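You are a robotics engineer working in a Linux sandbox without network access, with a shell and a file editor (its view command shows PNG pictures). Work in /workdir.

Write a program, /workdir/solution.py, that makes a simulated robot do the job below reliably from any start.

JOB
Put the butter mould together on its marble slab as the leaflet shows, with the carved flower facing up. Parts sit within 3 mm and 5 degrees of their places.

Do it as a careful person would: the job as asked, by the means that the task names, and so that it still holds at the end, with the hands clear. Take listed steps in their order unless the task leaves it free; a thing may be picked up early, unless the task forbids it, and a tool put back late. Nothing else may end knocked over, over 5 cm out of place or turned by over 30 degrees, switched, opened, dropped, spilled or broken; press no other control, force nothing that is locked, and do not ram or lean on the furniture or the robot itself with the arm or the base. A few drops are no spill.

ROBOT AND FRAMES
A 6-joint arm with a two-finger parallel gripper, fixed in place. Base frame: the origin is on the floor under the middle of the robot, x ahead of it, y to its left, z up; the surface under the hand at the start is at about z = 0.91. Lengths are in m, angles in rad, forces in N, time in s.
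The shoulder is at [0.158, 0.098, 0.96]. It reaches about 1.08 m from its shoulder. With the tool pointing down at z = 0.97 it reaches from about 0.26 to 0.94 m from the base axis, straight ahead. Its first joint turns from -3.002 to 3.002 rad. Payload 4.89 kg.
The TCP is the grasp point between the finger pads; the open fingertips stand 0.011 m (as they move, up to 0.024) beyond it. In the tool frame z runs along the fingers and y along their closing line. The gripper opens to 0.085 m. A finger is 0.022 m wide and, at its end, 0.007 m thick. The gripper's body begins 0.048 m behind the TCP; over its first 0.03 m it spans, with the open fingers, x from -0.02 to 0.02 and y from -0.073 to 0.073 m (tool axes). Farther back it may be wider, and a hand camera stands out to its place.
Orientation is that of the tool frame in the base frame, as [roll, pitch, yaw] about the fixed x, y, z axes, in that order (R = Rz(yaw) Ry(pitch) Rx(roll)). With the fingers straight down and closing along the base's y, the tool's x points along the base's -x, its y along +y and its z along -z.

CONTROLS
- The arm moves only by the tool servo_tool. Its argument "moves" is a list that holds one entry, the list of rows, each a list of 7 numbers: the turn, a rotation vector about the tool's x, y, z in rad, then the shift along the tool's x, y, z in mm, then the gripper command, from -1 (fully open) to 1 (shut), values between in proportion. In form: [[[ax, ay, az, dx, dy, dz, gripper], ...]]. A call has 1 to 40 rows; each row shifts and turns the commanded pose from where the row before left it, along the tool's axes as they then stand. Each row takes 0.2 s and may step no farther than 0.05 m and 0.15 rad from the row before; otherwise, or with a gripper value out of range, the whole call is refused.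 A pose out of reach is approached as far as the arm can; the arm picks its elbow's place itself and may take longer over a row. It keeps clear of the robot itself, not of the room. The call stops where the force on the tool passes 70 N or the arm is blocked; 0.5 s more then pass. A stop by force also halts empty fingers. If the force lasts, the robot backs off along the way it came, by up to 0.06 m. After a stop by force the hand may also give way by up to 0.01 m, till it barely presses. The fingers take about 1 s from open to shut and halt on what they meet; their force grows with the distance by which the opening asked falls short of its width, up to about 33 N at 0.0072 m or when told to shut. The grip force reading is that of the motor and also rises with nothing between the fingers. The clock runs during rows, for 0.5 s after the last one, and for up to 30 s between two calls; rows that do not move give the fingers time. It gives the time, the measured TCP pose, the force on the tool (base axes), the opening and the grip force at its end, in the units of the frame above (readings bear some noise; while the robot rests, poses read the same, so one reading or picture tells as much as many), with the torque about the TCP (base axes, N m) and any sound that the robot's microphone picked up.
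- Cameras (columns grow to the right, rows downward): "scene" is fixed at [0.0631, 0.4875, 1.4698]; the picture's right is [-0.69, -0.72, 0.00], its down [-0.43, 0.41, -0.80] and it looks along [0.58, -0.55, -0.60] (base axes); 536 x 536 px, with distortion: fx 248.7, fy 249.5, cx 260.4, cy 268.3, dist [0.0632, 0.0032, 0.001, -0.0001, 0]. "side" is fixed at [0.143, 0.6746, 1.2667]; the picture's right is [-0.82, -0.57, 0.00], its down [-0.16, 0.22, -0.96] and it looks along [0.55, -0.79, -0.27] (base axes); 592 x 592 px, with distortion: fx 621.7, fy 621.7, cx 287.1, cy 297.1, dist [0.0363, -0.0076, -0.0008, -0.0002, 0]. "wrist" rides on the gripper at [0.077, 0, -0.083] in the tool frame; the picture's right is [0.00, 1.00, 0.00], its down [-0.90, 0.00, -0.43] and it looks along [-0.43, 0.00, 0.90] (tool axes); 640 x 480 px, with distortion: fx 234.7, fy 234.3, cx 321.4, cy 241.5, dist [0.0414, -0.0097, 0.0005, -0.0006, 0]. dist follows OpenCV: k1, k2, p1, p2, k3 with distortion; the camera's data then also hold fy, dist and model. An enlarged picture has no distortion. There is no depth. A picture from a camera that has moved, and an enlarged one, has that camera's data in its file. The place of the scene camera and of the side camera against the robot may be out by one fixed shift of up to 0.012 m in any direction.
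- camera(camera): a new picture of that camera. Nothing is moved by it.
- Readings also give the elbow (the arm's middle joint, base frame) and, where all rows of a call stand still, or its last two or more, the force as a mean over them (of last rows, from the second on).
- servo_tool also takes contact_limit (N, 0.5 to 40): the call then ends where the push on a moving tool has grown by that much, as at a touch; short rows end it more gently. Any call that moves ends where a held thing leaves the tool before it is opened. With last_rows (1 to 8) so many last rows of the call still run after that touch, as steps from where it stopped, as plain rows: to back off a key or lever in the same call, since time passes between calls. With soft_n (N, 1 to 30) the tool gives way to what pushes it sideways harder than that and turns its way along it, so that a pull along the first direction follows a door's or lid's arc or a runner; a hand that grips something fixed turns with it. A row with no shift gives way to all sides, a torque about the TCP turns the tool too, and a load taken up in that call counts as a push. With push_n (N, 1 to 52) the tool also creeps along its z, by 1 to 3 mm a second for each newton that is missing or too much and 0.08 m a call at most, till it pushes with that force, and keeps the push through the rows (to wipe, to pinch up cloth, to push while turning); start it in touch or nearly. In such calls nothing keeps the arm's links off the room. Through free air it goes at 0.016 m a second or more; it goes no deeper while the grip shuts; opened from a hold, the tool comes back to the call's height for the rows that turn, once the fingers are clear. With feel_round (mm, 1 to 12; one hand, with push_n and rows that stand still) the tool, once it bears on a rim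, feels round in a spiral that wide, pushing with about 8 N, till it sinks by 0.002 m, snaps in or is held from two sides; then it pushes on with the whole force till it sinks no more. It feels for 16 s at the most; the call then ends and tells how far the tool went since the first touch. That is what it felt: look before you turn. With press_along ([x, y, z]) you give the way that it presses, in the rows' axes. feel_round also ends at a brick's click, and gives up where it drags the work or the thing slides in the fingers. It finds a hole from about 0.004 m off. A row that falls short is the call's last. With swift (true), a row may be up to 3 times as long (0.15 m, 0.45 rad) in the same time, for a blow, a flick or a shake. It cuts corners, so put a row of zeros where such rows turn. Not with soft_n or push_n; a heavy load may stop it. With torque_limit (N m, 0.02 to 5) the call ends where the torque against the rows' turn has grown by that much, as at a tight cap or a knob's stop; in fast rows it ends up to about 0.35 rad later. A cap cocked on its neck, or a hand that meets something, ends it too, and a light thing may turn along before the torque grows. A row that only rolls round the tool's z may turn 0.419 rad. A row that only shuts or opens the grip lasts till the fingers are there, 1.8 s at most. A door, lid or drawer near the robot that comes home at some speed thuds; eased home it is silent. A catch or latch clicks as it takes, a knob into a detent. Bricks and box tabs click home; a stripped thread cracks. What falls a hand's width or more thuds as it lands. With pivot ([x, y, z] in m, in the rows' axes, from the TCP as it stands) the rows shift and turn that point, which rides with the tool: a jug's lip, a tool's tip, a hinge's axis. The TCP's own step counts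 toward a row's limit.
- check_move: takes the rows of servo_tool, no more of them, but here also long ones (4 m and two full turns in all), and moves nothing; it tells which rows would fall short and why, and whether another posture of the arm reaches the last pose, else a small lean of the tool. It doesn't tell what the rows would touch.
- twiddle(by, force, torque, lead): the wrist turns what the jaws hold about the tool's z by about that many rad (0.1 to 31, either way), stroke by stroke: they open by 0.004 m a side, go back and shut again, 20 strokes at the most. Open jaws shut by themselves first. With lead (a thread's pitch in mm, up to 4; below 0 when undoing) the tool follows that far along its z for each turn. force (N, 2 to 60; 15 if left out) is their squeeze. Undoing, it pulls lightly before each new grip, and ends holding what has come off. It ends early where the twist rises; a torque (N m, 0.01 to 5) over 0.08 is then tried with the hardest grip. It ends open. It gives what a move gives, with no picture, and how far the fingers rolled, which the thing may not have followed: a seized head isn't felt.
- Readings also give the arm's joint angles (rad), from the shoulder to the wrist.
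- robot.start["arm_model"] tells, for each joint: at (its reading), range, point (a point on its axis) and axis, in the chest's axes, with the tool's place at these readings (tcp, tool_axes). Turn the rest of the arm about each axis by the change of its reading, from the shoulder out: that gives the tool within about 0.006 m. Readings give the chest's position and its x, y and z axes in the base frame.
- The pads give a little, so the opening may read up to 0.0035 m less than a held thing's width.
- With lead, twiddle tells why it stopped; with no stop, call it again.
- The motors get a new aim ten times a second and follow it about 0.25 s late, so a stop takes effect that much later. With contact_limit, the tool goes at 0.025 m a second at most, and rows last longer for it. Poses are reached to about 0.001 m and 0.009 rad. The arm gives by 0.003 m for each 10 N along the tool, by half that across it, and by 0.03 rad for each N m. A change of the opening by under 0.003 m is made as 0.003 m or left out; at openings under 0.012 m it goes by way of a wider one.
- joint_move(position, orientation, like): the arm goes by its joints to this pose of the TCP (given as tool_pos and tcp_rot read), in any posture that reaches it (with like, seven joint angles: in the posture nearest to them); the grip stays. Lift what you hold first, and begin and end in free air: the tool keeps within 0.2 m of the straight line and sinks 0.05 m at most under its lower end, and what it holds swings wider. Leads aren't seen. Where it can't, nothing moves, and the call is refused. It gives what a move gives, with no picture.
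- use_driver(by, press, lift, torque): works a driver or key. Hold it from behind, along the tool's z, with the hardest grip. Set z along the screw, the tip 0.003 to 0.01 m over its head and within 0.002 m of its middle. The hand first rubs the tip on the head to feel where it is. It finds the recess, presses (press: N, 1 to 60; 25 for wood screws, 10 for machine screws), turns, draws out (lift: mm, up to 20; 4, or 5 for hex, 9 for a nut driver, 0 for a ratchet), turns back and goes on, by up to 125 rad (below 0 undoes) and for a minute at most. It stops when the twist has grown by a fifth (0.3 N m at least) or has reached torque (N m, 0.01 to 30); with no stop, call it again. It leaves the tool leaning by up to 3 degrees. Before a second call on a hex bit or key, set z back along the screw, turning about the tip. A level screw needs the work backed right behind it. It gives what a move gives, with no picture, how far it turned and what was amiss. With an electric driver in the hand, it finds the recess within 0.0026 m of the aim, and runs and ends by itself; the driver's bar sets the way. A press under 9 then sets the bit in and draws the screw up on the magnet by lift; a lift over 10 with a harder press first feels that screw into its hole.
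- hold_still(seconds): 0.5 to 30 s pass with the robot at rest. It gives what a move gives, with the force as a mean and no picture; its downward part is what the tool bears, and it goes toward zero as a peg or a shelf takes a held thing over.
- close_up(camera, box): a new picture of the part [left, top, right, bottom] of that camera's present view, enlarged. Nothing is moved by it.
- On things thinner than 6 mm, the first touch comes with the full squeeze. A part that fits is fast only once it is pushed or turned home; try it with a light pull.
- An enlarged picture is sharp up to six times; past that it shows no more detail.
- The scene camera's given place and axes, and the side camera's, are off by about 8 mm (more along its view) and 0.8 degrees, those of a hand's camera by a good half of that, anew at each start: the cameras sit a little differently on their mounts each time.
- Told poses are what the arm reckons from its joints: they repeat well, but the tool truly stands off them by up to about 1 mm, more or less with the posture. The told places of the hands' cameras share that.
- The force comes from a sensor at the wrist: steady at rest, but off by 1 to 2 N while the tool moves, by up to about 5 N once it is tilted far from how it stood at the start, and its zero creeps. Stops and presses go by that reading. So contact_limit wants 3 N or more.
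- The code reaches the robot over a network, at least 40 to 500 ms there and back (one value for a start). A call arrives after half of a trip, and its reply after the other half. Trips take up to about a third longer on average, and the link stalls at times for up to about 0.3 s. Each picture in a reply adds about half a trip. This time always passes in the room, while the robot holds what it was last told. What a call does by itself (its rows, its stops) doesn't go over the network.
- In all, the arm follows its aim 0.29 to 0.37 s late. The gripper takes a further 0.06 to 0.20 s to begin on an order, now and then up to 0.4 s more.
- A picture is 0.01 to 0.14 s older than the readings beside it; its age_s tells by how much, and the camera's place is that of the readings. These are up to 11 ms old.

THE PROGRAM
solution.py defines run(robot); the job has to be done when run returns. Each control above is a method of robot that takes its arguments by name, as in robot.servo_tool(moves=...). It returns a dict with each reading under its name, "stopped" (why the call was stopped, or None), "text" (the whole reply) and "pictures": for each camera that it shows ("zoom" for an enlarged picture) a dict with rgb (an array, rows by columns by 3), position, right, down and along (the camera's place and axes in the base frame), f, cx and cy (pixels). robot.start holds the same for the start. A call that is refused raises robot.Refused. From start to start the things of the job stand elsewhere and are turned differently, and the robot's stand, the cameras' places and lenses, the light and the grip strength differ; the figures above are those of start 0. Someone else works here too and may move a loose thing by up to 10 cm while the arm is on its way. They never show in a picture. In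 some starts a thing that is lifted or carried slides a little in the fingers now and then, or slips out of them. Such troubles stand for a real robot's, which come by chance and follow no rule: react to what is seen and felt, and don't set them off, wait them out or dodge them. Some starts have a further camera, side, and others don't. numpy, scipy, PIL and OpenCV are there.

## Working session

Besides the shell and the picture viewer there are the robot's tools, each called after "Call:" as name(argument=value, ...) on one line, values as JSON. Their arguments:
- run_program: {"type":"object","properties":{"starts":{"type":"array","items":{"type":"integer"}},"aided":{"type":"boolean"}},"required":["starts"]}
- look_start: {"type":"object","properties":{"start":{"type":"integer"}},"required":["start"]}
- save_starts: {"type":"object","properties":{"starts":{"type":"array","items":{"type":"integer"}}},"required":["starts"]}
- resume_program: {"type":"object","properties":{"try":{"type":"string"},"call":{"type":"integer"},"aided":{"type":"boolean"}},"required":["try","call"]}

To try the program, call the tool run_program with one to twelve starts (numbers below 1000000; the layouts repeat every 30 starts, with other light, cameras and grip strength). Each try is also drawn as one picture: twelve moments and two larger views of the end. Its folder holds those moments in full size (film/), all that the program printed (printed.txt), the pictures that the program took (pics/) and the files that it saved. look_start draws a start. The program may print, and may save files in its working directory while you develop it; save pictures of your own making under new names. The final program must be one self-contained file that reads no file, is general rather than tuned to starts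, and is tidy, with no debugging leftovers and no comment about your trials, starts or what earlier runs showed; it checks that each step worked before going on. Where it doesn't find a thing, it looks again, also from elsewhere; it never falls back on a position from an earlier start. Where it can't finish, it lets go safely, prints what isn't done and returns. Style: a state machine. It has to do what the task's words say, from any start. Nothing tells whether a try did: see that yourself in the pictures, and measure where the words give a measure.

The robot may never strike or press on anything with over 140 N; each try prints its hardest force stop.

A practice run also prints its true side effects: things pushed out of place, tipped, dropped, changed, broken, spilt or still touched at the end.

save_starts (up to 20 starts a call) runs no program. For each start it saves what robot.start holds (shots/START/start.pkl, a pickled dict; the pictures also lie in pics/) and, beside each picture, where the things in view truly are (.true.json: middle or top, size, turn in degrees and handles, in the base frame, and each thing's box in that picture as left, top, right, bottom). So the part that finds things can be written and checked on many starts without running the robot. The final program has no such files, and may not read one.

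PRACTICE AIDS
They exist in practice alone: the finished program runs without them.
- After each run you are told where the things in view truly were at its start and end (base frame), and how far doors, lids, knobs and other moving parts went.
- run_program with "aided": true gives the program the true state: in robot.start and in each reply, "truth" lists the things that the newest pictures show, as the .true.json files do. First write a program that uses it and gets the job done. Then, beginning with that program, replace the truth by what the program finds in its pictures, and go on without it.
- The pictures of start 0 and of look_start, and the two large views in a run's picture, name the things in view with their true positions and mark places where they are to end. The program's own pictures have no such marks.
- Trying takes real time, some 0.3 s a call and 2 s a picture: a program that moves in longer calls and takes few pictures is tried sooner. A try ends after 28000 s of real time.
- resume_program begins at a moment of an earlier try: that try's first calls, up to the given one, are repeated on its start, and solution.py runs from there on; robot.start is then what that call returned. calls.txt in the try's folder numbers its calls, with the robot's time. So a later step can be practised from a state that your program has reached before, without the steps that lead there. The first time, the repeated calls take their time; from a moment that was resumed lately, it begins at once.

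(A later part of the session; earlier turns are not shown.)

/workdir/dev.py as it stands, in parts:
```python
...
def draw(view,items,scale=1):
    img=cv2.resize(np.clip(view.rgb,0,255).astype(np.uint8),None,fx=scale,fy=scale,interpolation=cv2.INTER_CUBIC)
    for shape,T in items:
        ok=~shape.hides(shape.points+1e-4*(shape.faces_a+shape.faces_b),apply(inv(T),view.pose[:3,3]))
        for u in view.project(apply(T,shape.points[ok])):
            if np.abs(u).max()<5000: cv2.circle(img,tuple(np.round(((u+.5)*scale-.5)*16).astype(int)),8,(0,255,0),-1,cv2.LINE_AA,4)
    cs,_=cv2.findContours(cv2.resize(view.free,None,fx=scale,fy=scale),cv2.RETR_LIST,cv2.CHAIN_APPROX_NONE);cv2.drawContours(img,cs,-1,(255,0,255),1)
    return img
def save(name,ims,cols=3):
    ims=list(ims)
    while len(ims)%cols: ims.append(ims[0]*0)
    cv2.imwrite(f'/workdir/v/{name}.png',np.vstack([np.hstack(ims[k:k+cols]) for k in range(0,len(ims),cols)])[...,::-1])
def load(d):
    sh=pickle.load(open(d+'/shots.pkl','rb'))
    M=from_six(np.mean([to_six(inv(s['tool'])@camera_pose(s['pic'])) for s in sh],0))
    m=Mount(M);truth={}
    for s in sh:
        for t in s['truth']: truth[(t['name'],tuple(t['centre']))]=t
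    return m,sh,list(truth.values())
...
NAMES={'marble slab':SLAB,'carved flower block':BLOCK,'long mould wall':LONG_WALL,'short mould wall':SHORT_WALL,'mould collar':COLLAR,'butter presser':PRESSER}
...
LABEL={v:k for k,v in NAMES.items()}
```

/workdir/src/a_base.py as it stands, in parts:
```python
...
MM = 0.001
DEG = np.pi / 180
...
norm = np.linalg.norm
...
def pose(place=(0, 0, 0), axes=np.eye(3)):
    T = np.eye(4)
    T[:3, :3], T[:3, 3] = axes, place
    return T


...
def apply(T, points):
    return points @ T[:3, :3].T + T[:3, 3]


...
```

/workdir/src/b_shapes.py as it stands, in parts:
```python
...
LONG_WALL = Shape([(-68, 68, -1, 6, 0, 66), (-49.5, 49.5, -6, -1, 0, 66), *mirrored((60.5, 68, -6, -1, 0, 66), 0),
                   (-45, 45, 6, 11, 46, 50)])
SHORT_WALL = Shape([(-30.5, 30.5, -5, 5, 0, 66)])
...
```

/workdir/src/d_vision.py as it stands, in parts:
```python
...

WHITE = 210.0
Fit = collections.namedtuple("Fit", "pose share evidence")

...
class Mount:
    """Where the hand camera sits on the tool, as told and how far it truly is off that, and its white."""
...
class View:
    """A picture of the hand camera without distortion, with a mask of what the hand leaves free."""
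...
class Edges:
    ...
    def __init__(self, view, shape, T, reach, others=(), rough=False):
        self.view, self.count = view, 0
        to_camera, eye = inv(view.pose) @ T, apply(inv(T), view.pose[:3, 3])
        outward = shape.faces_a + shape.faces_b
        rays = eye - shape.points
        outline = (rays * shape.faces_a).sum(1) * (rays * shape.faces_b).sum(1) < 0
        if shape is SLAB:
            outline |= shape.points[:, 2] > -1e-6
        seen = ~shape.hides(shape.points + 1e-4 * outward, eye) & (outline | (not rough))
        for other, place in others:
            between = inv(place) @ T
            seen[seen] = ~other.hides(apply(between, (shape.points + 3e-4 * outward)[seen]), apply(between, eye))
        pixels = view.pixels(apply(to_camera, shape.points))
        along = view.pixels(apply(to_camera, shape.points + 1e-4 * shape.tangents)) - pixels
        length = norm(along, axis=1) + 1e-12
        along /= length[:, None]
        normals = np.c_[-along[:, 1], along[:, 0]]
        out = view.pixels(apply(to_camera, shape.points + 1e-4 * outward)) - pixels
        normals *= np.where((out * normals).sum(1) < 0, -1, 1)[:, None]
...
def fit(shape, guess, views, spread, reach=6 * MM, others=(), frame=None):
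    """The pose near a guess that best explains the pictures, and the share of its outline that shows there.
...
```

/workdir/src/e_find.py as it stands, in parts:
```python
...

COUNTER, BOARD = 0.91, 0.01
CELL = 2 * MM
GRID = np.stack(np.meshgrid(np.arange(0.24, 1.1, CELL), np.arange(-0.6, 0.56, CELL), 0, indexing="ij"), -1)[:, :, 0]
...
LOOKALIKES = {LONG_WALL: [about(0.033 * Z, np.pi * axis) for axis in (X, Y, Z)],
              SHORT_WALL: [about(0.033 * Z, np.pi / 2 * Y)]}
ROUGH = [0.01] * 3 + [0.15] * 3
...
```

Call:
run_program(starts=[4,8,11,12,14,15,22,24,25,31], aided=true)

```text
start 4: the program ran to its end; ended at 131 s after 44 calls; force stops 0; side effects: none; picture: runs/011_start4/film.png
truly, at the start (base frame, m): marble slab middle [0.58, -0.104, 0.928], turned 97.0 degrees; long mould wall middle [0.76, -0.116, 0.953], turned -91.0 degrees; short mould wall middle [0.8, 0.054, 0.953], turned -91.0 degrees; long mould wall middle [0.673, 0.086, 0.924], turned 108.0 degrees; short mould wall middle [0.799, -0.006, 0.953], turned -91.0 degrees; carved flower block middle [0.536, 0.304, 0.929], turned -94.0 degrees; mould collar middle [0.431, 0.14, 0.924], turned -29.0 degrees; butter presser middle [0.618, 0.298, 0.962], turned -94.0 degrees; bread bin lid middle [0.81, -0.36, 1.119], turned 90.0 degrees; bread bin middle [0.81, -0.36, 1.002], turned 90.0 degrees; dog treat middle [0.589, -0.564, 0.928], turned -90.0 degrees; dog treat middle [0.537, -0.591, 0.928], turned -90.0 degrees; yellow cone middle [0.703, -0.561, 0.945], turned -90.0 degrees; dog treat middle [0.641, -0.591, 0.928], turned -90.0 degrees; dog treat middle [0.589, -0.618, 0.928], turned -90.0 degrees; dog treat middle [0.537, -0.645, 0.928], turned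 -90.0 degrees
truly, at the end (base frame, m): marble slab middle [0.58, -0.104, 0.928], turned 97.0 degrees; long mould wall middle [0.76, -0.116, 0.953], turned -91.0 degrees; short mould wall middle [0.8, 0.054, 0.953], turned -91.0 degrees; long mould wall middle [0.673, 0.086, 0.924], turned 108.0 degrees; short mould wall middle [0.799, -0.006, 0.953], turned -91.0 degrees; carved flower block middle [0.536, 0.304, 0.929], turned -94.0 degrees; mould collar middle [0.431, 0.14, 0.924], turned -29.0 degrees; butter presser middle [0.618, 0.298, 0.962], turned -94.0 degrees; butter wall board middle [0.798, -0.056, 0.921], turned -91.0 degrees; spice jar middle [0.861, 0.162, 0.983], turned -45.0 degrees; spice jar middle [0.91, 0.141, 0.983], turned 0.0 degrees; spice jar middle [0.841, 0.21, 0.983], turned -90.0 degrees; butter mould leaflet middle [0.99, -0.05, 1.043], turned -90.0 degrees; spice jar middle [0.959, 0.162, 0.983], turned 45.0 degrees; spice jar middle [0.861, 0.259, 0.983], turned -135.0 degrees; bread bin lid middle [0.81, -0.36, 1.119], turned 90.0 degrees
truly, parts that move: spice carousel turntable turns from 0 (shut) to 360 (open) degrees: 0 at the start, 0 to 0 on the way, 0 at the end
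survey 24.322479485000002 7
done 25.075221347000003 130.5

start 8: the program ran to its end; ended at 127 s after 43 calls; force stops 0; side effects: none; picture: runs/011_start8/film.png
truly, at the start (base frame, m): marble slab middle [0.498, -0.18, 0.928], turned -145.0 degrees; long mould wall middle [0.725, 0.052, 0.952], turned 178.0 degrees; short mould wall middle [0.802, 0.015, 0.953], turned -94.0 degrees; long mould wall middle [0.778, -0.163, 0.953], turned -97.0 degrees; short mould wall middle [0.798, -0.044, 0.953], turned -94.0 degrees; carved flower block middle [0.445, 0.259, 0.929], turned -75.0 degrees; mould collar middle [0.459, 0.128, 0.928], turned -176.0 degrees; butter presser middle [0.525, 0.28, 0.962], turned -75.0 degrees; butter print board middle [0.51, 0.175, 0.915], turned -75.0 degrees
truly, at the end (base frame, m): marble slab middle [0.498, -0.18, 0.928], turned -145.0 degrees; long mould wall middle [0.725, 0.052, 0.952], turned 178.0 degrees; short mould wall middle [0.802, 0.015, 0.953], turned -94.0 degrees; long mould wall middle [0.778, -0.163, 0.953], turned -97.0 degrees; short mould wall middle [0.798, -0.044, 0.953], turned -94.0 degrees; carved flower block middle [0.445, 0.259, 0.929], turned -75.0 degrees; mould collar middle [0.459, 0.128, 0.928], turned -176.0 degrees; butter presser middle [0.525, 0.28, 0.962], turned -75.0 degrees; spice jar middle [0.841, 0.16, 0.983], turned -90.0 degrees; spice jar middle [0.861, 0.111, 0.983], turned -45.0 degrees; spice jar middle [0.861, 0.209, 0.983], turned -135.0 degrees; spice jar middle [0.91, 0.091, 0.983], turned 0.0 degrees; spice jar middle [0.91, 0.229, 0.983], turned -180.0 degrees; spice jar middle [0.959, 0.111, 0.983], turned 45.0 degrees; spice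 carousel turntable middle [0.91, 0.16, 0.936], turned to 0.0 degrees (shut 0.0, open 360.0); spice jar middle [0.959, 0.209, 0.983], turned 135.0 degrees
truly, parts that move: spice carousel turntable turns from 0 (shut) to 360 (open) degrees: 0 at the start, 0 to 0 on the way, 0 at the end
survey 23.878990910000002 7
done 24.561289148 126.2

start 11: the program ran to its end; ended at 131 s after 43 calls; force stops 0; side effects: none; picture: runs/011_start11/film.png
truly, at the start (base frame, m): marble slab middle [0.613, -0.306, 0.928], turned 124.0 degrees; long mould wall middle [0.775, 0.008, 0.943], turned 97.0 degrees; short mould wall middle [0.905, 0.01, 0.953], turned -90.0 degrees; long mould wall middle [0.769, -0.195, 0.92], turned -47.0 degrees; short mould wall middle [0.905, -0.05, 0.953], turned -90.0 degrees; carved flower block middle [0.538, 0.258, 0.929], turned -68.0 degrees; mould collar middle [0.591, 0.15, 0.928], turned 22.0 degrees; butter presser middle [0.614, 0.288, 0.962], turned -68.0 degrees
truly, at the end (base frame, m): marble slab middle [0.613, -0.306, 0.928], turned 124.0 degrees; long mould wall middle [0.775, 0.008, 0.943], turned 97.0 degrees; short mould wall middle [0.905, 0.01, 0.953], turned -90.0 degrees; long mould wall middle [0.769, -0.195, 0.92], turned -47.0 degrees; short mould wall middle [0.905, -0.05, 0.953], turned -90.0 degrees; carved flower block middle [0.538, 0.258, 0.929], turned -68.0 degrees; mould collar middle [0.591, 0.15, 0.928], turned 22.0 degrees; butter presser middle [0.614, 0.288, 0.962], turned -68.0 degrees; bread bin lid middle [0.91, -0.41, 1.119], turned 90.0 degrees; butter wall board middle [0.905, -0.1, 0.921], turned -90.0 degrees; butter mould leaflet middle [1.09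, -0.1, 1.043], turned -90.0 degrees; bread bin middle [0.91, -0.41, 1.002], turned 90.0 degrees; spice jar middle [0.961, 0.111, 0.983], turned -45.0 degrees; spice jar middle [1.01, 0.091, 0.983], turned 0.0 degrees; spice jar middle [0.941, 0.16, 0.983], turned -90.0 degrees; spice jar middle [1.059, 0.111, 0.983], turned 45.0 degrees
truly, parts that move: spice carousel turntable turns from 0 (shut) to 360 (open) degrees: 0 at the start, 0 to 0 on the way, 0 at the end
survey 24.813599714 7
done 25.582584833 130.7

start 12: the program ran to its end; ended at 164 s after 46 calls; force stops 0; side effects: none; picture: runs/011_start12/film.png
truly, at the start (base frame, m): marble slab middle [0.611, -0.224, 0.928], turned 34.0 degrees; long mould wall middle [0.811, -0.171, 0.943], turned 152.0 degrees; short mould wall middle [0.938, 0.063, 0.953], turned -89.0 degrees; long mould wall middle [0.934, 0.031, 0.953], turned -179.0 degrees; short mould wall middle [0.939, 0.003, 0.953], turned -89.0 degrees; carved flower block middle [0.671, 0.29, 0.929], turned -81.0 degrees; mould collar middle [0.689, 0.001, 0.923], turned -24.0 degrees; butter presser middle [0.752, 0.302, 0.962], turned -81.0 degrees
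truly, at the end (base frame, m): marble slab middle [0.611, -0.224, 0.928], turned 34.0 degrees; long mould wall middle [0.811, -0.171, 0.943], turned 152.0 degrees; short mould wall middle [0.938, 0.063, 0.953], turned -89.0 degrees; long mould wall middle [0.934, 0.031, 0.953], turned -179.0 degrees; short mould wall middle [0.939, 0.003, 0.953], turned -89.0 degrees; carved flower block middle [0.671, 0.29, 0.929], turned -81.0 degrees; mould collar middle [0.689, 0.001, 0.923], turned -24.0 degrees; butter presser middle [0.752, 0.302, 0.962], turned -81.0 degrees; butter wall board middle [0.94, -0.047, 0.921], turned -89.0 degrees; bread bin lid middle [0.96, -0.36, 1.119], turned 90.0 degrees; butter mould leaflet middle [1.14, -0.05, 1.043], turned -90.0 degrees; spice jar middle [1.011, 0.162, 0.983], turned -45.0 degrees; spice jar middle [1.06, 0.141, 0.983], turned 0.0 degrees; spice jar middle [0.991, 0.21, 0.983], turned -90.0 degrees; bread bin middle [0.96, -0.36, 1.002], turned 90.0 degrees; spice jar middle [1.109, 0.162, 0.983], turned 45.0 degrees
truly, parts that move: spice carousel turntable turns from 0 (shut) to 360 (open) degrees: 0 at the start, 0 to 0 on the way, 0 at the end
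survey 24.979849122999997 7
done 26.033166242 163.4

start 14: the program ran to its end; ended at 127 s after 43 calls; force stops 0; side effects: none; picture: runs/011_start14/film.png
truly, at the start (base frame, m): marble slab middle [0.581, -0.109, 0.928], turned 5.0 degrees; long mould wall middle [0.824, 0.0, 0.953], turned -79.0 degrees; short mould wall middle [0.885, 0.046, 0.953], turned -88.0 degrees; long mould wall middle [0.928, -0.123, 0.953], turned 92.0 degrees; short mould wall middle [0.887, -0.014, 0.953], turned -88.0 degrees; carved flower block middle [0.661, 0.343, 0.929], turned -96.0 degrees; mould collar middle [0.699, 0.146, 0.928], turned -62.0 degrees; butter presser middle [0.742, 0.334, 0.962], turned -96.0 degrees; bread bin lid middle [0.91, -0.36, 1.119], turned 90.0 degrees
truly, at the end (base frame, m): marble slab middle [0.581, -0.109, 0.928], turned 5.0 degrees; long mould wall middle [0.824, 0.0, 0.953], turned -79.0 degrees; short mould wall middle [0.885, 0.046, 0.953], turned -88.0 degrees; long mould wall middle [0.928, -0.123, 0.953], turned 92.0 degrees; short mould wall middle [0.887, -0.014, 0.953], turned -88.0 degrees; carved flower block middle [0.661, 0.343, 0.929], turned -96.0 degrees; mould collar middle [0.699, 0.146, 0.928], turned -62.0 degrees; butter presser middle [0.742, 0.334, 0.962], turned -96.0 degrees; bread bin lid middle [0.91, -0.36, 1.119], turned 90.0 degrees; butter wall board middle [0.889, -0.064, 0.921], turned -88.0 degrees; bread bin middle [0.91, -0.36, 1.002], turned 90.0 degrees; butter mould leaflet middle [1.09, -0.05, 1.043], turned -90.0 degrees; spice jar middle [0.961, 0.161, 0.983], turned -45.0 degrees; spice jar middle [1.01, 0.141, 0.983], turned 0.0 degrees; spice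 jar middle [0.941, 0.21, 0.983], turned -90.0 degrees; spice jar middle [1.059, 0.161, 0.983], turned 45.0 degrees
truly, parts that move: spice carousel turntable turns from 0 (shut) to 360 (open) degrees: 0 at the start, 0 to 0 on the way, 0 at the end
survey 23.877779986 7
done 25.029442348 126.7

start 15: the program ran to its end; ended at 113 s after 42 calls; force stops 0; side effects: none; picture: runs/011_start15/film.png
truly, at the start (base frame, m): marble slab middle [0.522, -0.251, 0.928], turned -134.0 degrees; long mould wall middle [0.64, -0.011, 0.924], turned 50.0 degrees; short mould wall middle [0.779, 0.058, 0.953], turned -93.0 degrees; long mould wall middle [0.808, -0.114, 0.953], turned 87.0 degrees; short mould wall middle [0.776, -0.002, 0.953], turned -93.0 degrees; carved flower block middle [0.471, 0.295, 0.929], turned -90.0 degrees; mould collar middle [0.395, 0.008, 0.918], turned 120.0 degrees; butter presser middle [0.553, 0.295, 0.962], turned -90.0 degrees; bread bin lid middle [0.81, -0.36, 1.119], turned 90.0 degrees; butter wall board middle [0.774, -0.052, 0.921], turned -93.0 degrees; butter print board middle [0.512, 0.198, 0.915], turned -90.0 degrees; bread bin middle [0.81, -0.36, 1.002], turned 90.0 degrees
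truly, at the end (base frame, m): marble slab middle [0.522, -0.251, 0.928], turned -134.0 degrees; long mould wall middle [0.64, -0.011, 0.924], turned 50.0 degrees; short mould wall middle [0.779, 0.058, 0.953], turned -93.0 degrees; long mould wall middle [0.808, -0.114, 0.953], turned 87.0 degrees; short mould wall middle [0.776, -0.002, 0.953], turned -93.0 degrees; carved flower block middle [0.471, 0.295, 0.929], turned -90.0 degrees; mould collar middle [0.395, 0.008, 0.918], turned 120.0 degrees; butter presser middle [0.553, 0.295, 0.962], turned -90.0 degrees; spice jar middle [0.841, 0.21, 0.983], turned -90.0 degrees; spice jar middle [0.861, 0.161, 0.983], turned -45.0 degrees; spice jar middle [0.861, 0.259, 0.983], turned -135.0 degrees; spice jar middle [0.91, 0.141, 0.983], turned 0.0 degrees; spice jar middle [0.91, 0.279, 0.983], turned -180.0 degrees; spice jar middle [0.959, 0.161, 0.983], turned 45.0 degrees; spice carousel turntable middle [0.91, 0.21, 0.936], turned to 0.0 degrees (shut 0.0, open 360.0); spice jar middle [0.959, 0.259, 0.983], turned 135.0 degrees
truly, parts that move: spice carousel turntable turns from 0 (shut) to 360 (open) degrees: 0 at the start, 0 to 0 on the way, 0 at the end
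survey 24.256740896 7
done 24.975430382 112.8

start 22: the program ran to its end; ended at 109 s after 42 calls; force stops 0; side effects: none; picture: runs/011_start22/film.png
truly, at the start (base frame, m): marble slab middle [0.409, -0.065, 0.928], turned 25.0 degrees; long mould wall middle [0.652, -0.002, 0.943], turned -75.0 degrees; short mould wall middle [0.805, 0.11, 0.953], turned -90.0 degrees; long mould wall middle [0.79, 0.009, 0.953], turned -1.0 degrees; short mould wall middle [0.805, 0.05, 0.953], turned -90.0 degrees; carved flower block middle [0.479, 0.35, 0.929], turned -83.0 degrees; mould collar middle [0.411, 0.174, 0.924], turned 31.0 degrees; butter presser middle [0.56, 0.36, 0.962], turned -83.0 degrees; butter print board middle [0.531, 0.258, 0.915], turned -83.0 degrees
truly, at the end (base frame, m): marble slab middle [0.409, -0.065, 0.928], turned 25.0 degrees; long mould wall middle [0.652, -0.002, 0.943], turned -75.0 degrees; short mould wall middle [0.805, 0.11, 0.953], turned -90.0 degrees; long mould wall middle [0.79, 0.009, 0.953], turned -1.0 degrees; short mould wall middle [0.805, 0.05, 0.953], turned -90.0 degrees; carved flower block middle [0.479, 0.35, 0.929], turned -83.0 degrees; mould collar middle [0.411, 0.174, 0.924], turned 31.0 degrees; butter presser middle [0.56, 0.36, 0.962], turned -83.0 degrees; spice jar middle [0.861, 0.211, 0.983], turned -45.0 degrees; butter wall board middle [0.805, 0.0, 0.921], turned -90.0 degrees; spice jar middle [0.91, 0.191, 0.983], turned 0.0 degrees; spice jar middle [0.841, 0.26, 0.983], turned -90.0 degrees; butter mould leaflet middle [0.99, 0.0, 1.043], turned -90.0 degrees; spice jar middle [0.959, 0.211, 0.983], turned 45.0 degrees; spice jar middle [0.861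, 0.309, 0.983], turned -135.0 degrees; spice carousel turntable middle [0.91, 0.26, 0.936], turned to 0.0 degrees (shut 0.0, open 360.0)
truly, parts that move: spice carousel turntable turns from 0 (shut) to 360 (open) degrees: 0 at the start, 0 to 0 on the way, 0 at the end
survey 23.235640238 7
done 23.740113879 109.1

start 24: the program ran to its end; ended at 119 s after 43 calls; force stops 0; side effects: none; picture: runs/011_start24/film.png
truly, at the start (base frame, m): marble slab middle [0.611, -0.342, 0.928], turned -115.0 degrees; long mould wall middle [0.789, -0.224, 0.943], turned -100.0 degrees; short mould wall middle [0.905, -0.09, 0.953], turned -90.0 degrees; long mould wall middle [0.943, -0.26, 0.953], turned 90.0 degrees; short mould wall middle [0.905, -0.15, 0.953], turned -90.0 degrees; carved flower block middle [0.646, 0.183, 0.929], turned -106.0 degrees; mould collar middle [0.59, -0.046, 0.925], turned -70.0 degrees; butter presser middle [0.725, 0.161, 0.962], turned -106.0 degrees
truly, at the end (base frame, m): marble slab middle [0.611, -0.342, 0.928], turned -115.0 degrees; long mould wall middle [0.789, -0.224, 0.943], turned -100.0 degrees; short mould wall middle [0.905, -0.09, 0.953], turned -90.0 degrees; long mould wall middle [0.943, -0.26, 0.953], turned 90.0 degrees; short mould wall middle [0.905, -0.15, 0.953], turned -90.0 degrees; carved flower block middle [0.646, 0.183, 0.929], turned -106.0 degrees; mould collar middle [0.59, -0.046, 0.925], turned -70.0 degrees; butter presser middle [0.725, 0.161, 0.962], turned -106.0 degrees; bread bin lid middle [0.91, -0.51, 1.119], turned 90.0 degrees; butter wall board middle [0.905, -0.2, 0.921], turned -90.0 degrees; bread bin middle [0.91, -0.51, 1.002],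 turned 90.0 degrees; butter mould leaflet middle [1.09, -0.2, 1.043], turned -90.0 degrees; spice jar middle [0.961, 0.011, 0.983], turned -45.0 degrees; spice jar middle [1.01, -0.009, 0.983], turned 0.0 degrees; spice jar middle [0.941, 0.06, 0.983], turned -90.0 degrees; spice jar middle [1.059, 0.011, 0.983], turned 45.0 degrees
truly, parts that move: spice carousel turntable turns from 0 (shut) to 360 (open) degrees: 0 at the start, 0 to 0 on the way, 0 at the end; toaster cancel button slides from 0 (shut) to 2 (open) mm: -0 at the start, -0 to -0 on the way, -0 at the end
survey 25.188093027999997 7
done 26.225705283 119.1

start 25: the program ran to its end; ended at 138 s after 43 calls; force stops 0; side effects: none; picture: runs/011_start25/film.png
truly, at the start (base frame, m): marble slab middle [0.592, -0.4, 0.928], turned -107.0 degrees; long mould wall middle [0.869, -0.212, 0.953], turned -90.0 degrees; short mould wall middle [0.908, -0.043, 0.953], turned -90.0 degrees; long mould wall middle [0.811, -0.233, 0.943], turned -98.0 degrees; short mould wall middle [0.907, -0.103, 0.953], turned -90.0 degrees; carved flower block middle [0.649, 0.217, 0.929], turned -86.0 degrees; mould collar middle [0.613, -0.059, 0.924], turned 32.0 degrees; butter presser middle [0.731, 0.223, 0.962], turned -86.0 degrees; butter print board middle [0.697, 0.123, 0.915], turned -86.0 degrees
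truly, at the end (base frame, m): marble slab middle [0.592, -0.4, 0.928], turned -107.0 degrees; long mould wall middle [0.869, -0.212, 0.953], turned -90.0 degrees; short mould wall middle [0.908, -0.043, 0.953], turned -90.0 degrees; long mould wall middle [0.811, -0.233, 0.943], turned -98.0 degrees; short mould wall middle [0.907, -0.103, 0.953], turned -90.0 degrees; carved flower block middle [0.649, 0.217, 0.929], turned -86.0 degrees; mould collar middle [0.613, -0.059, 0.924], turned 32.0 degrees; butter presser middle [0.731, 0.223, 0.962], turned -86.0 degrees; bread bin lid middle [0.91, -0.46, 1.119], turned 90.0 degrees; butter wall board middle [0.907, -0.153, 0.921], turned -90.0 degrees; butter mould leaflet middle [1.09, -0.15, 1.043], turned -90.0 degrees; bread bin middle [0.91, -0.46, 1.002], turned 90.0 degrees; spice jar middle [1.01, 0.041, 0.983], turned 0.0 degrees; spice jar middle [0.961, 0.062, 0.983], turned -45.0 degrees; spice jar middle [1.059, 0.062, 0.983], turned 45.0 degrees; spice jar middle [0.941, 0.11, 0.983], turned -90.0 degrees
truly, parts that move: spice carousel turntable turns from 0 (shut) to 360 (open) degrees: 0 at the start, 0 to 0 on the way, 0 at the end
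survey 24.554462613000002 7
done 25.614902053 137.6

start 31: the program ran to its end; ended at 148 s after 45 calls; force stops 0; side effects: none; picture: runs/011_start31/film.png
truly, at the start (base frame, m): marble slab middle [0.612, -0.194, 0.928], turned -8.0 degrees; long mould wall middle [0.771, -0.118, 0.943], turned 107.0 degrees; short mould wall middle [0.905, 0.01, 0.953], turned -90.0 degrees; long mould wall middle [0.747, 0.098, 0.953], turned 76.0 degrees; short mould wall middle [0.905, -0.05, 0.953], turned -90.0 degrees; carved flower block middle [0.656, 0.271, 0.929], turned -86.0 degrees; mould collar middle [0.64, 0.043, 0.925], turned 88.0 degrees; butter presser middle [0.738, 0.278, 0.962], turned -86.0 degrees; butter print board middle [0.704, 0.178, 0.915], turned -86.0 degrees; butter wall board middle [0.905, -0.1, 0.921], turned -90.0 degrees; spice jar middle [0.961, 0.112, 0.983], turned -45.0 degrees; spice jar middle [0.941, 0.16, 0.983], turned -90.0 degrees
truly, at the end (base frame, m): marble slab middle [0.612, -0.194, 0.928], turned -8.0 degrees; long mould wall middle [0.771, -0.118, 0.943], turned 107.0 degrees; short mould wall middle [0.905, 0.01, 0.953], turned -90.0 degrees; long mould wall middle [0.747, 0.098, 0.953], turned 76.0 degrees; short mould wall middle [0.905, -0.05, 0.953], turned -90.0 degrees; carved flower block middle [0.656, 0.271, 0.929], turned -86.0 degrees; mould collar middle [0.64, 0.043, 0.925], turned 88.0 degrees; butter presser middle [0.738, 0.278, 0.962], turned -86.0 degrees; bread bin lid middle [0.91, -0.41, 1.119], turned 90.0 degrees; butter wall board middle [0.905, -0.1, 0.921], turned -90.0 degrees; butter mould leaflet middle [1.09, -0.1, 1.043], turned -90.0 degrees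; bread bin middle [0.91, -0.41, 1.002], turned 90.0 degrees; spice jar middle [0.961, 0.112, 0.983], turned -45.0 degrees; spice jar middle [1.01, 0.091, 0.983], turned 0.0 degrees; spice jar middle [0.941, 0.16, 0.983], turned -90.0 degrees; spice jar middle [1.059, 0.112, 0.983], turned 45.0 degrees
truly, parts that move: spice carousel turntable turns from 0 (shut) to 360 (open) degrees: 0 at the start, 0 to 0 on the way, 0 at the end
survey 24.980025792 7
done 26.009061818 147.4
```

```bash
cd /workdir && cat >> dev.py <<'EOF'
for _f in('f_plan','g_job'): exec(compile(open(f'/workdir/src/{_f}.py').read(),_f,'exec'))
DATA=sorted(glob.glob('/workdir/runs/01[01]_start*'),key=lambda d:int(d.split('start')[1]))
def getdata(d):
    D=pickle.load(open(d+'/data.pkl','rb'));m=Mount(D['mount'][0]);m.error,m.white=D['mount'][1:]
    D['m']=m;D['things']=[(globals()[n],T) for n,T in D['things']];D['truth']=[t for t in D['truth'] if t['name'] in NAMES]
    D['view']=lambda k:View(D['shots'][k]['pic'],m,D['shots'][k]['width'])
    return D
def full_err(shape,T,truth):
    c=apply(T,shape.middle);t=min([t for t in truth if NAMES[t['name']] is shape],key=lambda t:norm(c-t['centre']))
    yaw=t['yaw']*DEG+(np.pi/2 if shape is SHORT_WALL else 0);per=360 if shape is LONG_WALL else 180
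    return (c-t['centre'])/MM,(np.degrees(np.arctan2(T[1,0],T[0,0])-yaw)+per/2)%per-per/2,np.degrees(np.arccos(T[2,2]))-t['tilt']
EOF
cat > t10.py <<'EOF'
exec(open('dev.py').read())
ims=[]
for d in DATA:
    D=getdata(d);print('==',d[-8:])
    for i,k in D['items']:
        shape,T=D['things'][i+1];others=[t for j,t in enumerate(D['things']) if j!=i+1];vs=[D['view'](k),D['view'](k+1)]
        first=fit(shape,T,vs,ROUGH,7*MM,others)
        fits=[first]+[fit(shape,first.pose@f,vs,ROUGH,5*MM,others) for f in LOOKALIKES.get(shape,[])]
        fits.sort(key=lambda f:-f.evidence);e=full_err(shape,fits[0].pose,D['truth'])
        bad=abs(e[1])>2 or abs(e[2])>2 or norm(e[0])>3
        print('  ',LABEL[shape][:10],'BAD' if bad else '   ',e[0].round(1),np.round(e[1:],1),' | '.join('%.2f %.0f'%(f.share,f.evidence) for f in fits))
        if bad or len(ims)<4: ims+=[cv2.resize(draw(v,[(shape,fits[0].pose)]),(480,360),interpolation=cv2.INTER_AREA) for v in vs]
save('a',ims[:16],4)
EOF
python3 t10.py
```

```text
== 0_start0
   mould coll     [-1.3 -0.5 -0.6] [0.1 0.4] 0.87 653
   long mould BAD [-1.4 -1.4  0.2] [-179.7    0.1] 0.80 284 | 0.74 258 | 0.57 142 | 0.61 131
   long mould BAD [-1.3 -1.8  0.6] [-179.6    0.1] 0.89 302 | 0.89 256 | 0.64 119 | 0.57 18
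   short moul     [-1.8 -0.7 -0.6] [0.3 0.8] 0.52 69 | 0.49 57
   short moul BAD [-0.8 -2.8 -0.2] [0.2 3.1] 0.60 82 | 0.51 56
== 0_start3
   long mould BAD [-1.1  0.4  0.2] [179.6   0.3] 0.90 403 | 0.86 321 | 0.66 159 | 0.59 114
   long mould BAD [-1.3  0.8 -0.5] [179.4   1.8] 0.81 315 | 0.72 221 | 0.63 152 | 0.63 152
   short moul     [-1.6  0.3 -1. ] [-0.5  1.1] 0.77 139 | 0.58 84
   short moul     [-1.8  0.6 -1.3] [-0.5  0.6] 0.77 140 | 0.59 86
== 1_start4
   long mould BAD [-4.9 -1.9  0.3] [  0.  173.6] 0.52 104 | 0.50 79 | 0.57 62 | 0.44 3
   long mould BAD [-1.5 -2.5  0.4] [179.7  -0.9] 0.82 301 | 0.71 205 | 0.61 128 | 0.61 128
   short moul BAD [-0.9 -4.2  0.1] [0. 3.] 0.70 107 | 0.57 76
   short moul     [-1.7 -2.2 -0.2] [0.1 0.9] 0.71 109 | 0.55 66
== 1_start8
   long mould BAD [-1.4  0.7 -2. ] [179.5   0. ] 0.92 340 | 0.85 218 | 0.63 101 | 0.55 29
   long mould BAD [-1.2 -0.2 -0.6] [ -0.5 163.9] 0.65 217 | 0.64 174 | 0.57 140 | 0.62 140
   short moul BAD [-1.5 -2.2 -1. ] [-0.5  3.6] 0.73 103 | 0.56 57
   short moul BAD [ 0.8  1.3 -1.7] [-0.5  2.5] 0.56 77 | 0.46 50
== _start11
   long mould BAD [-0.1  0.9  1.3] [-179.9    0.6] 0.98 462 | 0.98 458 | 0.74 175 | 0.74 174
   long mould BAD [0.1 1.4 0. ] [179.6   0.2] 0.97 386 | 0.87 343 | 0.66 170 | 0.68 155
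   short moul     [-0.6  1.7  0.5] [0.  0.9] 0.78 140 | 0.57 82
   short moul     [-0.5  1.7  0.2] [-0.1  1. ] 0.69 115 | 0.55 76
== _start12
   long mould BAD [ 1.1  1.5 -1.9] [179.6   0.3] 0.73 260 | 0.68 221 | 0.55 110 | 0.52 81
   long mould BAD [ 1.3  1.1 -1.7] [179.9   0.3] 0.83 281 | 0.74 253 | 0.60 130 | 0.50 68
   short moul BAD [ 1.6  1.5 -2.3] [-0.2  0.9] 0.75 119 | 0.61 85
   short moul BAD [ 1.3 -0.7 -1.2] [-0.1  3. ] 0.65 106 | 0.49 63
== _start14
   long mould BAD [ 0.4  0.4 -0.8] [179.9   0.4] 0.85 321 | 0.80 229 | 0.62 79 | 0.59 58
   long mould BAD [-6.6  1.4 -1.2] [-179.8  175.9] 0.65 140 | 0.65 130 | 0.59 118 | 0.56 63
   short moul BAD [ 0.5 -0.6 -1. ] [-0.4  2.8] 0.64 100 | 0.52 68
   short moul     [ 0.4  0.1 -0.9] [-0.4  1.4] 0.58 88 | 0.53 72
== _start15
   long mould BAD [ 1.1 -0.4 -1.3] [179.5   0.7] 0.89 348 | 0.78 248 | 0.67 186 | 0.67 185
   long mould BAD [-2.7  0.5 -0.8] [-179.8    6. ] 0.67 162 | 0.67 160 | 0.63 137 | 0.55 77
   short moul     [ 0.3 -1.  -0.5] [0.2 1. ] 0.75 128 | 0.57 75
   short moul     [ 0.1 -0.8 -1.1] [0.2 0.7] 0.76 130 | 0.56 76
== _start22
   long mould BAD [-0.  -0.6 -0.9] [179.4   0.3] 0.88 314 | 0.80 300 | 0.61 156 | 0.60 121
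   long mould BAD [-0.2 -0.4 -0.5] [179.8   0.5] 0.79 295 | 0.77 240 | 0.62 151 | 0.56 105
   short moul     [-0.1 -1.  -1.1] [-0.2  1.2] 0.71 117 | 0.50 59
   short moul BAD [-0.   0.3 -0.9] [ -0.2 178.8] 0.65 105 | 0.53 70
== _start24
   long mould BAD [-0.7  0.7 -0.3] [179.8   0.2] 0.94 353 | 0.83 188 | 0.54 54 | 0.57 39
   long mould BAD [-4.6  0.3  0.3] [ -0.1 174.1] 0.65 123 | 0.60 108 | 0.51 25 | 0.43 -8
   short moul BAD [-0.8 -1.2 -1. ] [-0.1  2.8] 0.62 98 | 0.52 68
   short moul BAD [-0.4 -1.5 -0.7] [-0.1  2.7] 0.70 116 | 0.49 60
== _start25
   long mould BAD [-0.2 -1.2  1.4] [180.    0.5] 0.76 258 | 0.58 77 | 0.55 44 | 0.53 29
   long mould BAD [-0.7 -1.5  1.4] [179.5   0.1] 0.79 309 | 0.79 253 | 0.46 54 | 0.46 54
   short moul     [-0.8 -1.1  0.6] [-0.4  0.8] 0.77 141 | 0.52 70
   short moul BAD [-0.4 -0.3  0.6] [ -0.4 179.1] 0.77 136 | 0.50 66
== _start31
   long mould BAD [-0.6  0.4 -0.2] [-179.5    0.2] 0.96 379 | 0.86 352 | 0.68 182 | 0.63 176
   long mould BAD [-0.9  0.5 -0.6] [-179.8    0.2] 0.96 393 | 0.86 356 | 0.65 181 | 0.68 166
   short moul     [-1.4  1.6 -0.6] [0.1 1. ] 0.73 132 | 0.55 80
   short moul     [-1.4  1.6 -0.4] [0.1 0.9] 0.76 131 | 0.49 59
```

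View /workdir/v/a.png

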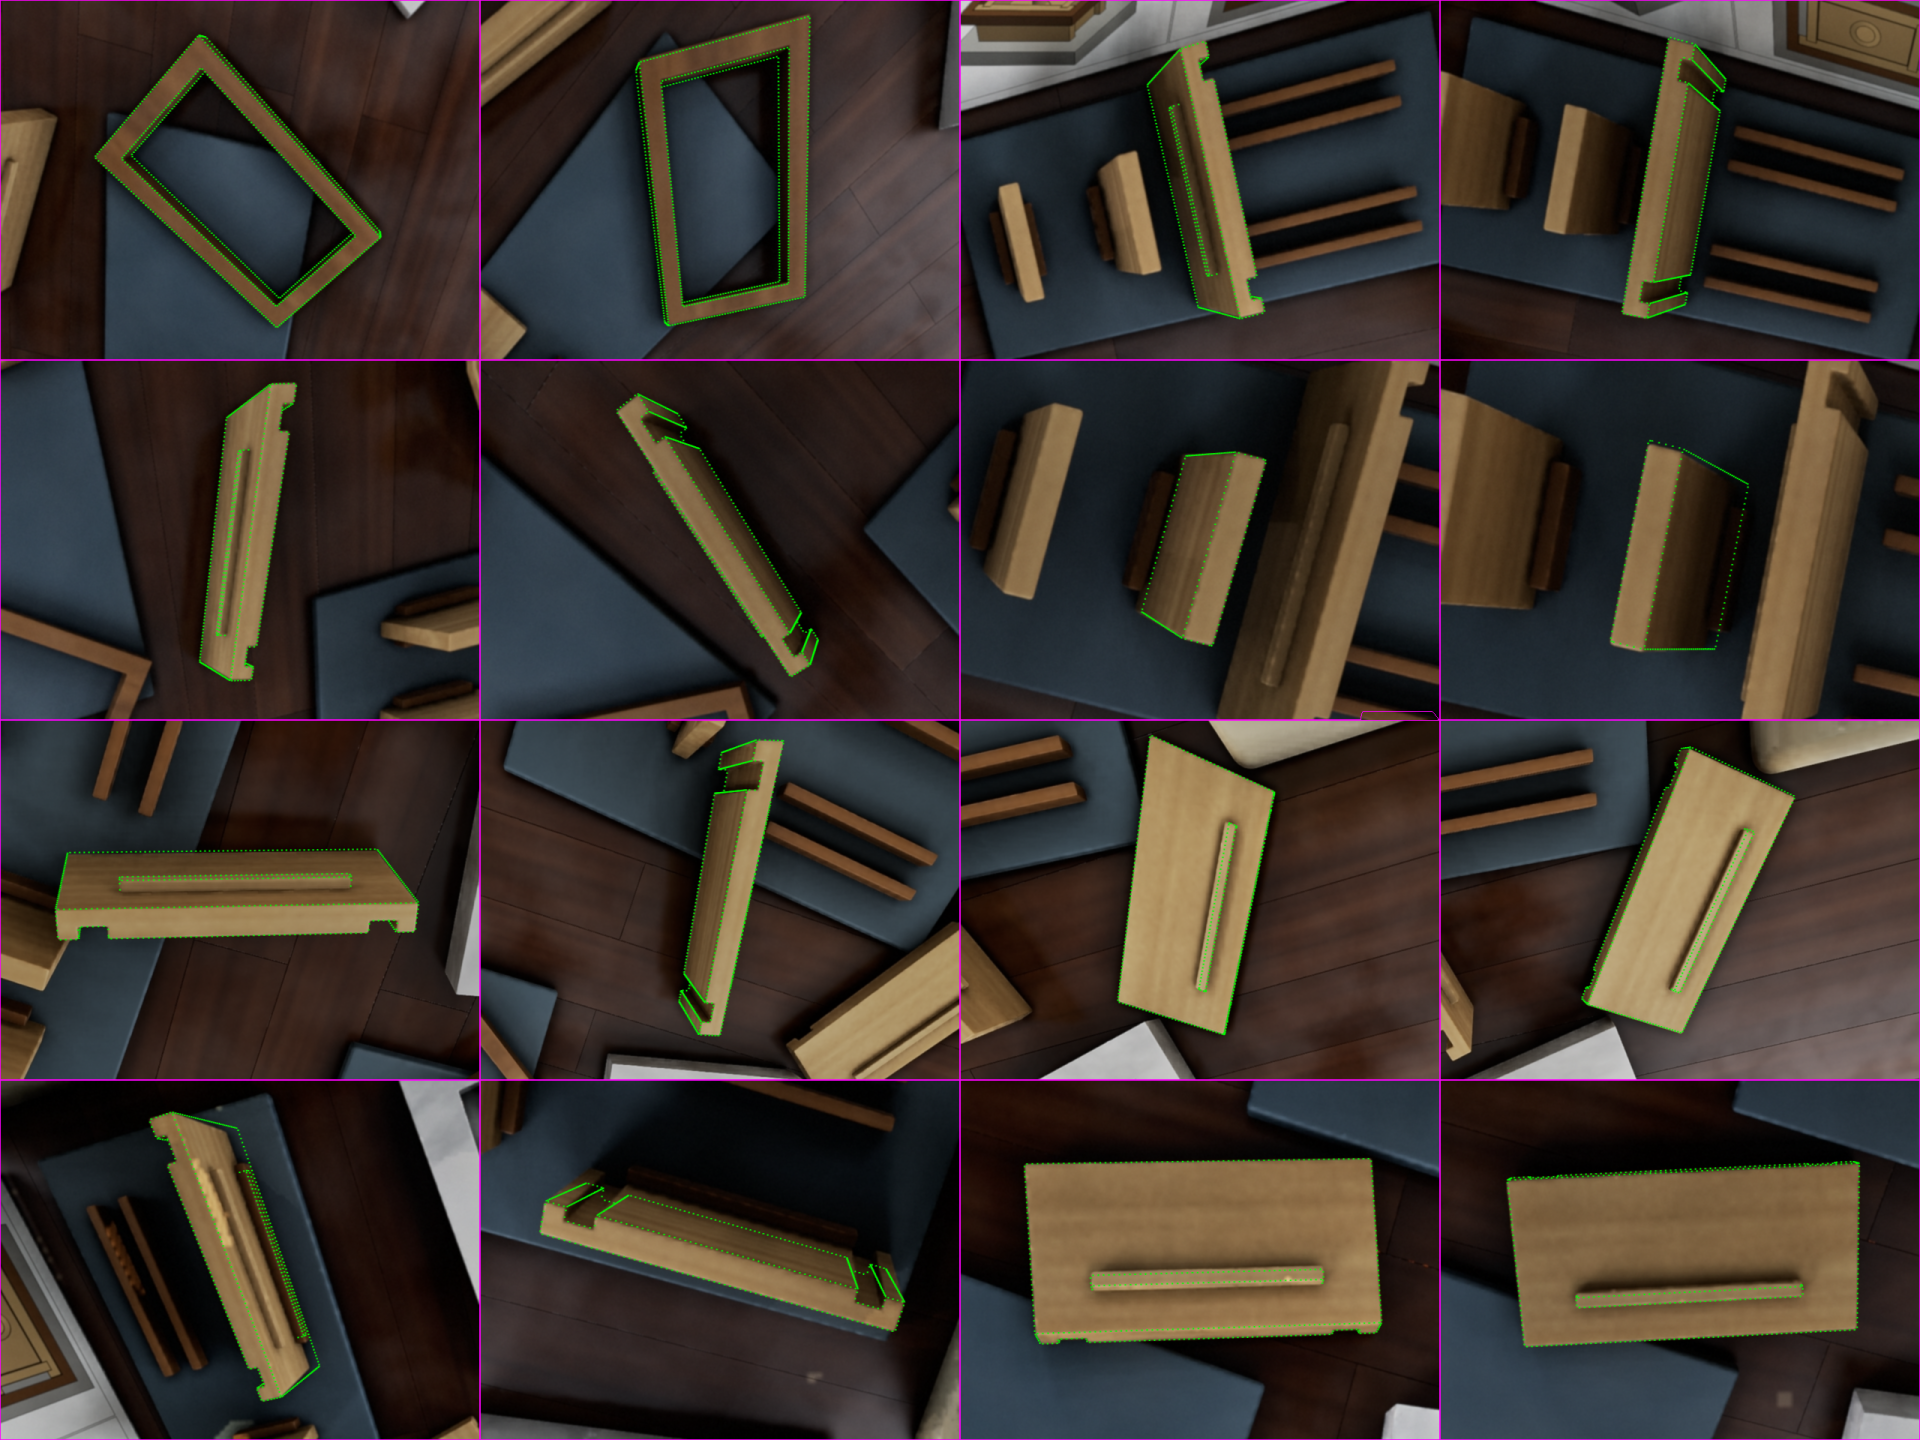

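```bash
cd /workdir && python3 - <<'EOF'
s=open('src/d_vision.py').read()
s=s.replace('''        for other, place in others:
            between''','''        if shape in (LONG_WALL, SHORT_WALL) and apply(T, shape.middle)[2] > COUNTER + RAILS:
            seen &= apply(T, shape.points)[:, 2] > COUNTER + RAILS
        for other, place in others:
            between''')
s=s.replace("WHITE = 210.0\n","COUNTER = 0.91\nBOARD, RAILS = 10 * MM, 27 * MM  # tops of the boards, and of the rails that hide a standing wall's foot\nWHITE = 210.0\n")
open('src/d_vision.py','w').write(s)
s=open('src/e_find.py').read()
s=s.replace("COUNTER, BOARD = 0.91, 0.01\n","")
open('src/e_find.py','w').write(s)
s=open('dev.py').read()
s=s.replace("yaw=t['yaw']*DEG+(np.pi/2 if shape is SHORT_WALL else 0);per","yaw=t['yaw']*DEG+(np.pi/2 if shape is SHORT_WALL else np.pi);per")
s=s.replace("np.degrees(np.arccos(T[2,2]))-t['tilt']","np.degrees(np.arccos(abs(T[2,2]) if shape is SHORT_WALL else T[2,2]))-t['tilt']")
open('dev.py','w').write(s)
EOF
sed -i 's/if bad or len(ims)<4/if bad/; s/norm(e\[0\])>3/norm(e[0])>3.5/' t10.py; python3 t10.py
```

```text
== 0_start0
   mould coll     [-1.3 -0.5 -0.6] [0.1 0.4] 0.87 653
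   long mould BAD [-1.2 -1.2  0.1] [-179.7  179.7] 0.84 227 | 0.75 201 | 0.62 132 | 0.54 77
   long mould     [-1.6 -1.8  0.4] [0.4 0.5] 0.87 211 | 0.79 164 | 0.62 25 | 0.52 -10
   short moul     [-1.7 -0.2 -0.5] [0.3 1.8] 0.69 88 | 0.57 64
   short moul     [-0.9 -1.9 -0.2] [0.2 1.4] 0.73 87 | 0.58 62
== 0_start3
   long mould     [-1.1  0.4  0.1] [-0.4  0.2] 0.94 331 | 0.92 246 | 0.63 131 | 0.55 81
   long mould     [-1.3  0.8 -0.5] [-0.6  1.8] 0.81 315 | 0.72 221 | 0.63 152 | 0.63 152
   short moul     [-1.6  0.4 -1. ] [-0.5  0.8] 0.94 138 | 0.65 84
   short moul     [-1.8  0.7 -1.3] [-0.5  0.5] 0.92 134 | 0.65 83
== 1_start4
   long mould     [-1.9 -1.9 -0.3] [0.1 0.8] 0.91 209 | 0.94 194 | 0.72 80 | 0.62 63
   long mould     [-1.5 -2.5  0.4] [-0.3 -0.9] 0.82 301 | 0.71 205 | 0.61 128 | 0.61 128
   short moul     [-1.1 -3.2 -0. ] [0.  1.1] 0.86 113 | 0.63 71
   short moul     [-1.7 -2.2 -0.2] [0.1 1. ] 0.87 111 | 0.62 66
== 1_start8
   long mould     [-1.6  0.8 -2.2] [-0.5  0.5] 0.92 255 | 0.79 149 | 0.61 25 | 0.56 20
   long mould     [-1.4 -0.1 -0.7] [-0.4 -0.1] 0.68 148 | 0.76 139 | 0.60 86 | 0.51 39
   short moul     [-1.2 -1.3 -1. ] [-0.5  1.7] 0.82 94 | 0.63 56
   short moul     [ 0.9  0.9 -1.8] [-0.5  1.6] 0.63 76 | 0.54 62
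== _start11
   long mould     [-0.1  0.9  1.3] [0.1 0.6] 0.98 462 | 0.98 458 | 0.74 175 | 0.74 174
   long mould     [ 0.5  1.4 -0. ] [-0.5  0.9] 0.96 283 | 0.96 241 | 0.73 121 | 0.61 85
   short moul     [-0.6  1.7  0.4] [-0.   0.8] 0.94 137 | 0.63 82
   short moul     [-0.5  2.   0.2] [-0.1  1.5] 0.82 113 | 0.63 76
== _start12
   long mould     [ 1.1  2.  -1.9] [-0.4  0.8] 0.76 220 | 0.79 216 | 0.61 113 | 0.53 77
   long mould     [ 1.4  1.4 -1.8] [-0.1  0.9] 0.79 188 | 0.81 185 | 0.63 104 | 0.53 73
   short moul     [ 1.6  1.9 -2.2] [-0.2  1.6] 0.76 103 | 0.60 74
   short moul     [ 1.3  0.6 -1.3] [-0.2  0.7] 0.87 124 | 0.62 79
== _start14
   long mould     [ 0.   0.6 -1. ] [-0.1  0.6] 0.86 249 | 0.81 143 | 0.55 22 | 0.54 21
   long mould     [ 0.2  1.  -0.8] [-0.4  0.2] 0.89 219 | 0.76 177 | 0.60 92 | 0.46 65
   short moul BAD [ 0.5 -0.3 -1. ] [-0.4  2.2] 0.75 100 | 0.60 71
   short moul     [ 0.4 -0.2 -0.9] [-0.4  1.9] 0.75 100 | 0.61 75
== _start15
   long mould     [ 1.1 -0.4 -1.3] [-0.5  0.7] 0.89 348 | 0.78 248 | 0.67 186 | 0.67 185
   long mould     [ 1.2  0.2 -1.2] [0.2 0.9] 0.94 298 | 0.93 223 | 0.76 122 | 0.56 95
   short moul     [ 0.2 -1.1 -0.5] [0.2 1.3] 0.88 119 | 0.64 75
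   short moul     [ 0.  -0.9 -1.1] [0.2 0.8] 0.94 132 | 0.64 77
== _start22
   long mould     [-0.6 -0.6 -1. ] [-0.6  0.8] 0.90 229 | 0.90 219 | 0.69 116 | 0.56 77
   long mould     [-0.5 -0.9 -0.4] [-0.2  0.4] 0.84 255 | 0.80 244 | 0.56 101 | 0.53 71
   short moul     [-0.1 -1.1 -1.1] [-0.2  1.4] 0.91 125 | 0.64 77
   short moul     [-0.   0.6 -0.9] [-0.1  1.7] 0.78 105 | 0.63 78
== _start24
   long mould     [-0.9  0.8 -0.5] [-0.2  0.5] 0.88 236 | 0.77 111 | 0.61 42 | 0.55 14
   long mould     [-1.   0.2 -0.2] [-0.2  0.4] 0.96 232 | 0.87 199 | 0.73 47 | 0.55 23
   short moul     [-0.9 -0.5 -1. ] [-0.2  1.4] 0.74 100 | 0.60 73
   short moul     [ 0.1  0.7 -0.8] [-0.2  1.3] 0.78 106 | 0.59 73
== _start25
   long mould     [-0.6 -1.2  1.3] [-0.   0.2] 0.90 248 | 0.73 104 | 0.60 44 | 0.60 36
   long mould     [-0.8 -1.5  1.3] [-0.5  0.2] 0.91 295 | 0.78 194 | 0.66 154 | 0.53 75
   short moul     [-0.8 -0.7  0.6] [-0.4  0.1] 0.95 141 | 0.62 79
   short moul     [-0.4 -0.2  0.6] [-0.4  1. ] 0.94 137 | 0.62 80
== _start31
   long mould BAD [-0.6  0.4 -0.2] [-179.5  179.7] 0.95 295 | 0.94 272 | 0.71 165 | 0.61 113
   long mould     [-0.5  0.6 -0.6] [0.2 0.8] 0.93 264 | 0.94 252 | 0.71 132 | 0.60 98
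   short moul     [-1.4  1.7 -0.6] [0.1 1.1] 0.91 134 | 0.63 80
   short moul     [-1.4  1.5 -0.4] [0.1 0.7] 0.94 131 | 0.63 76
```

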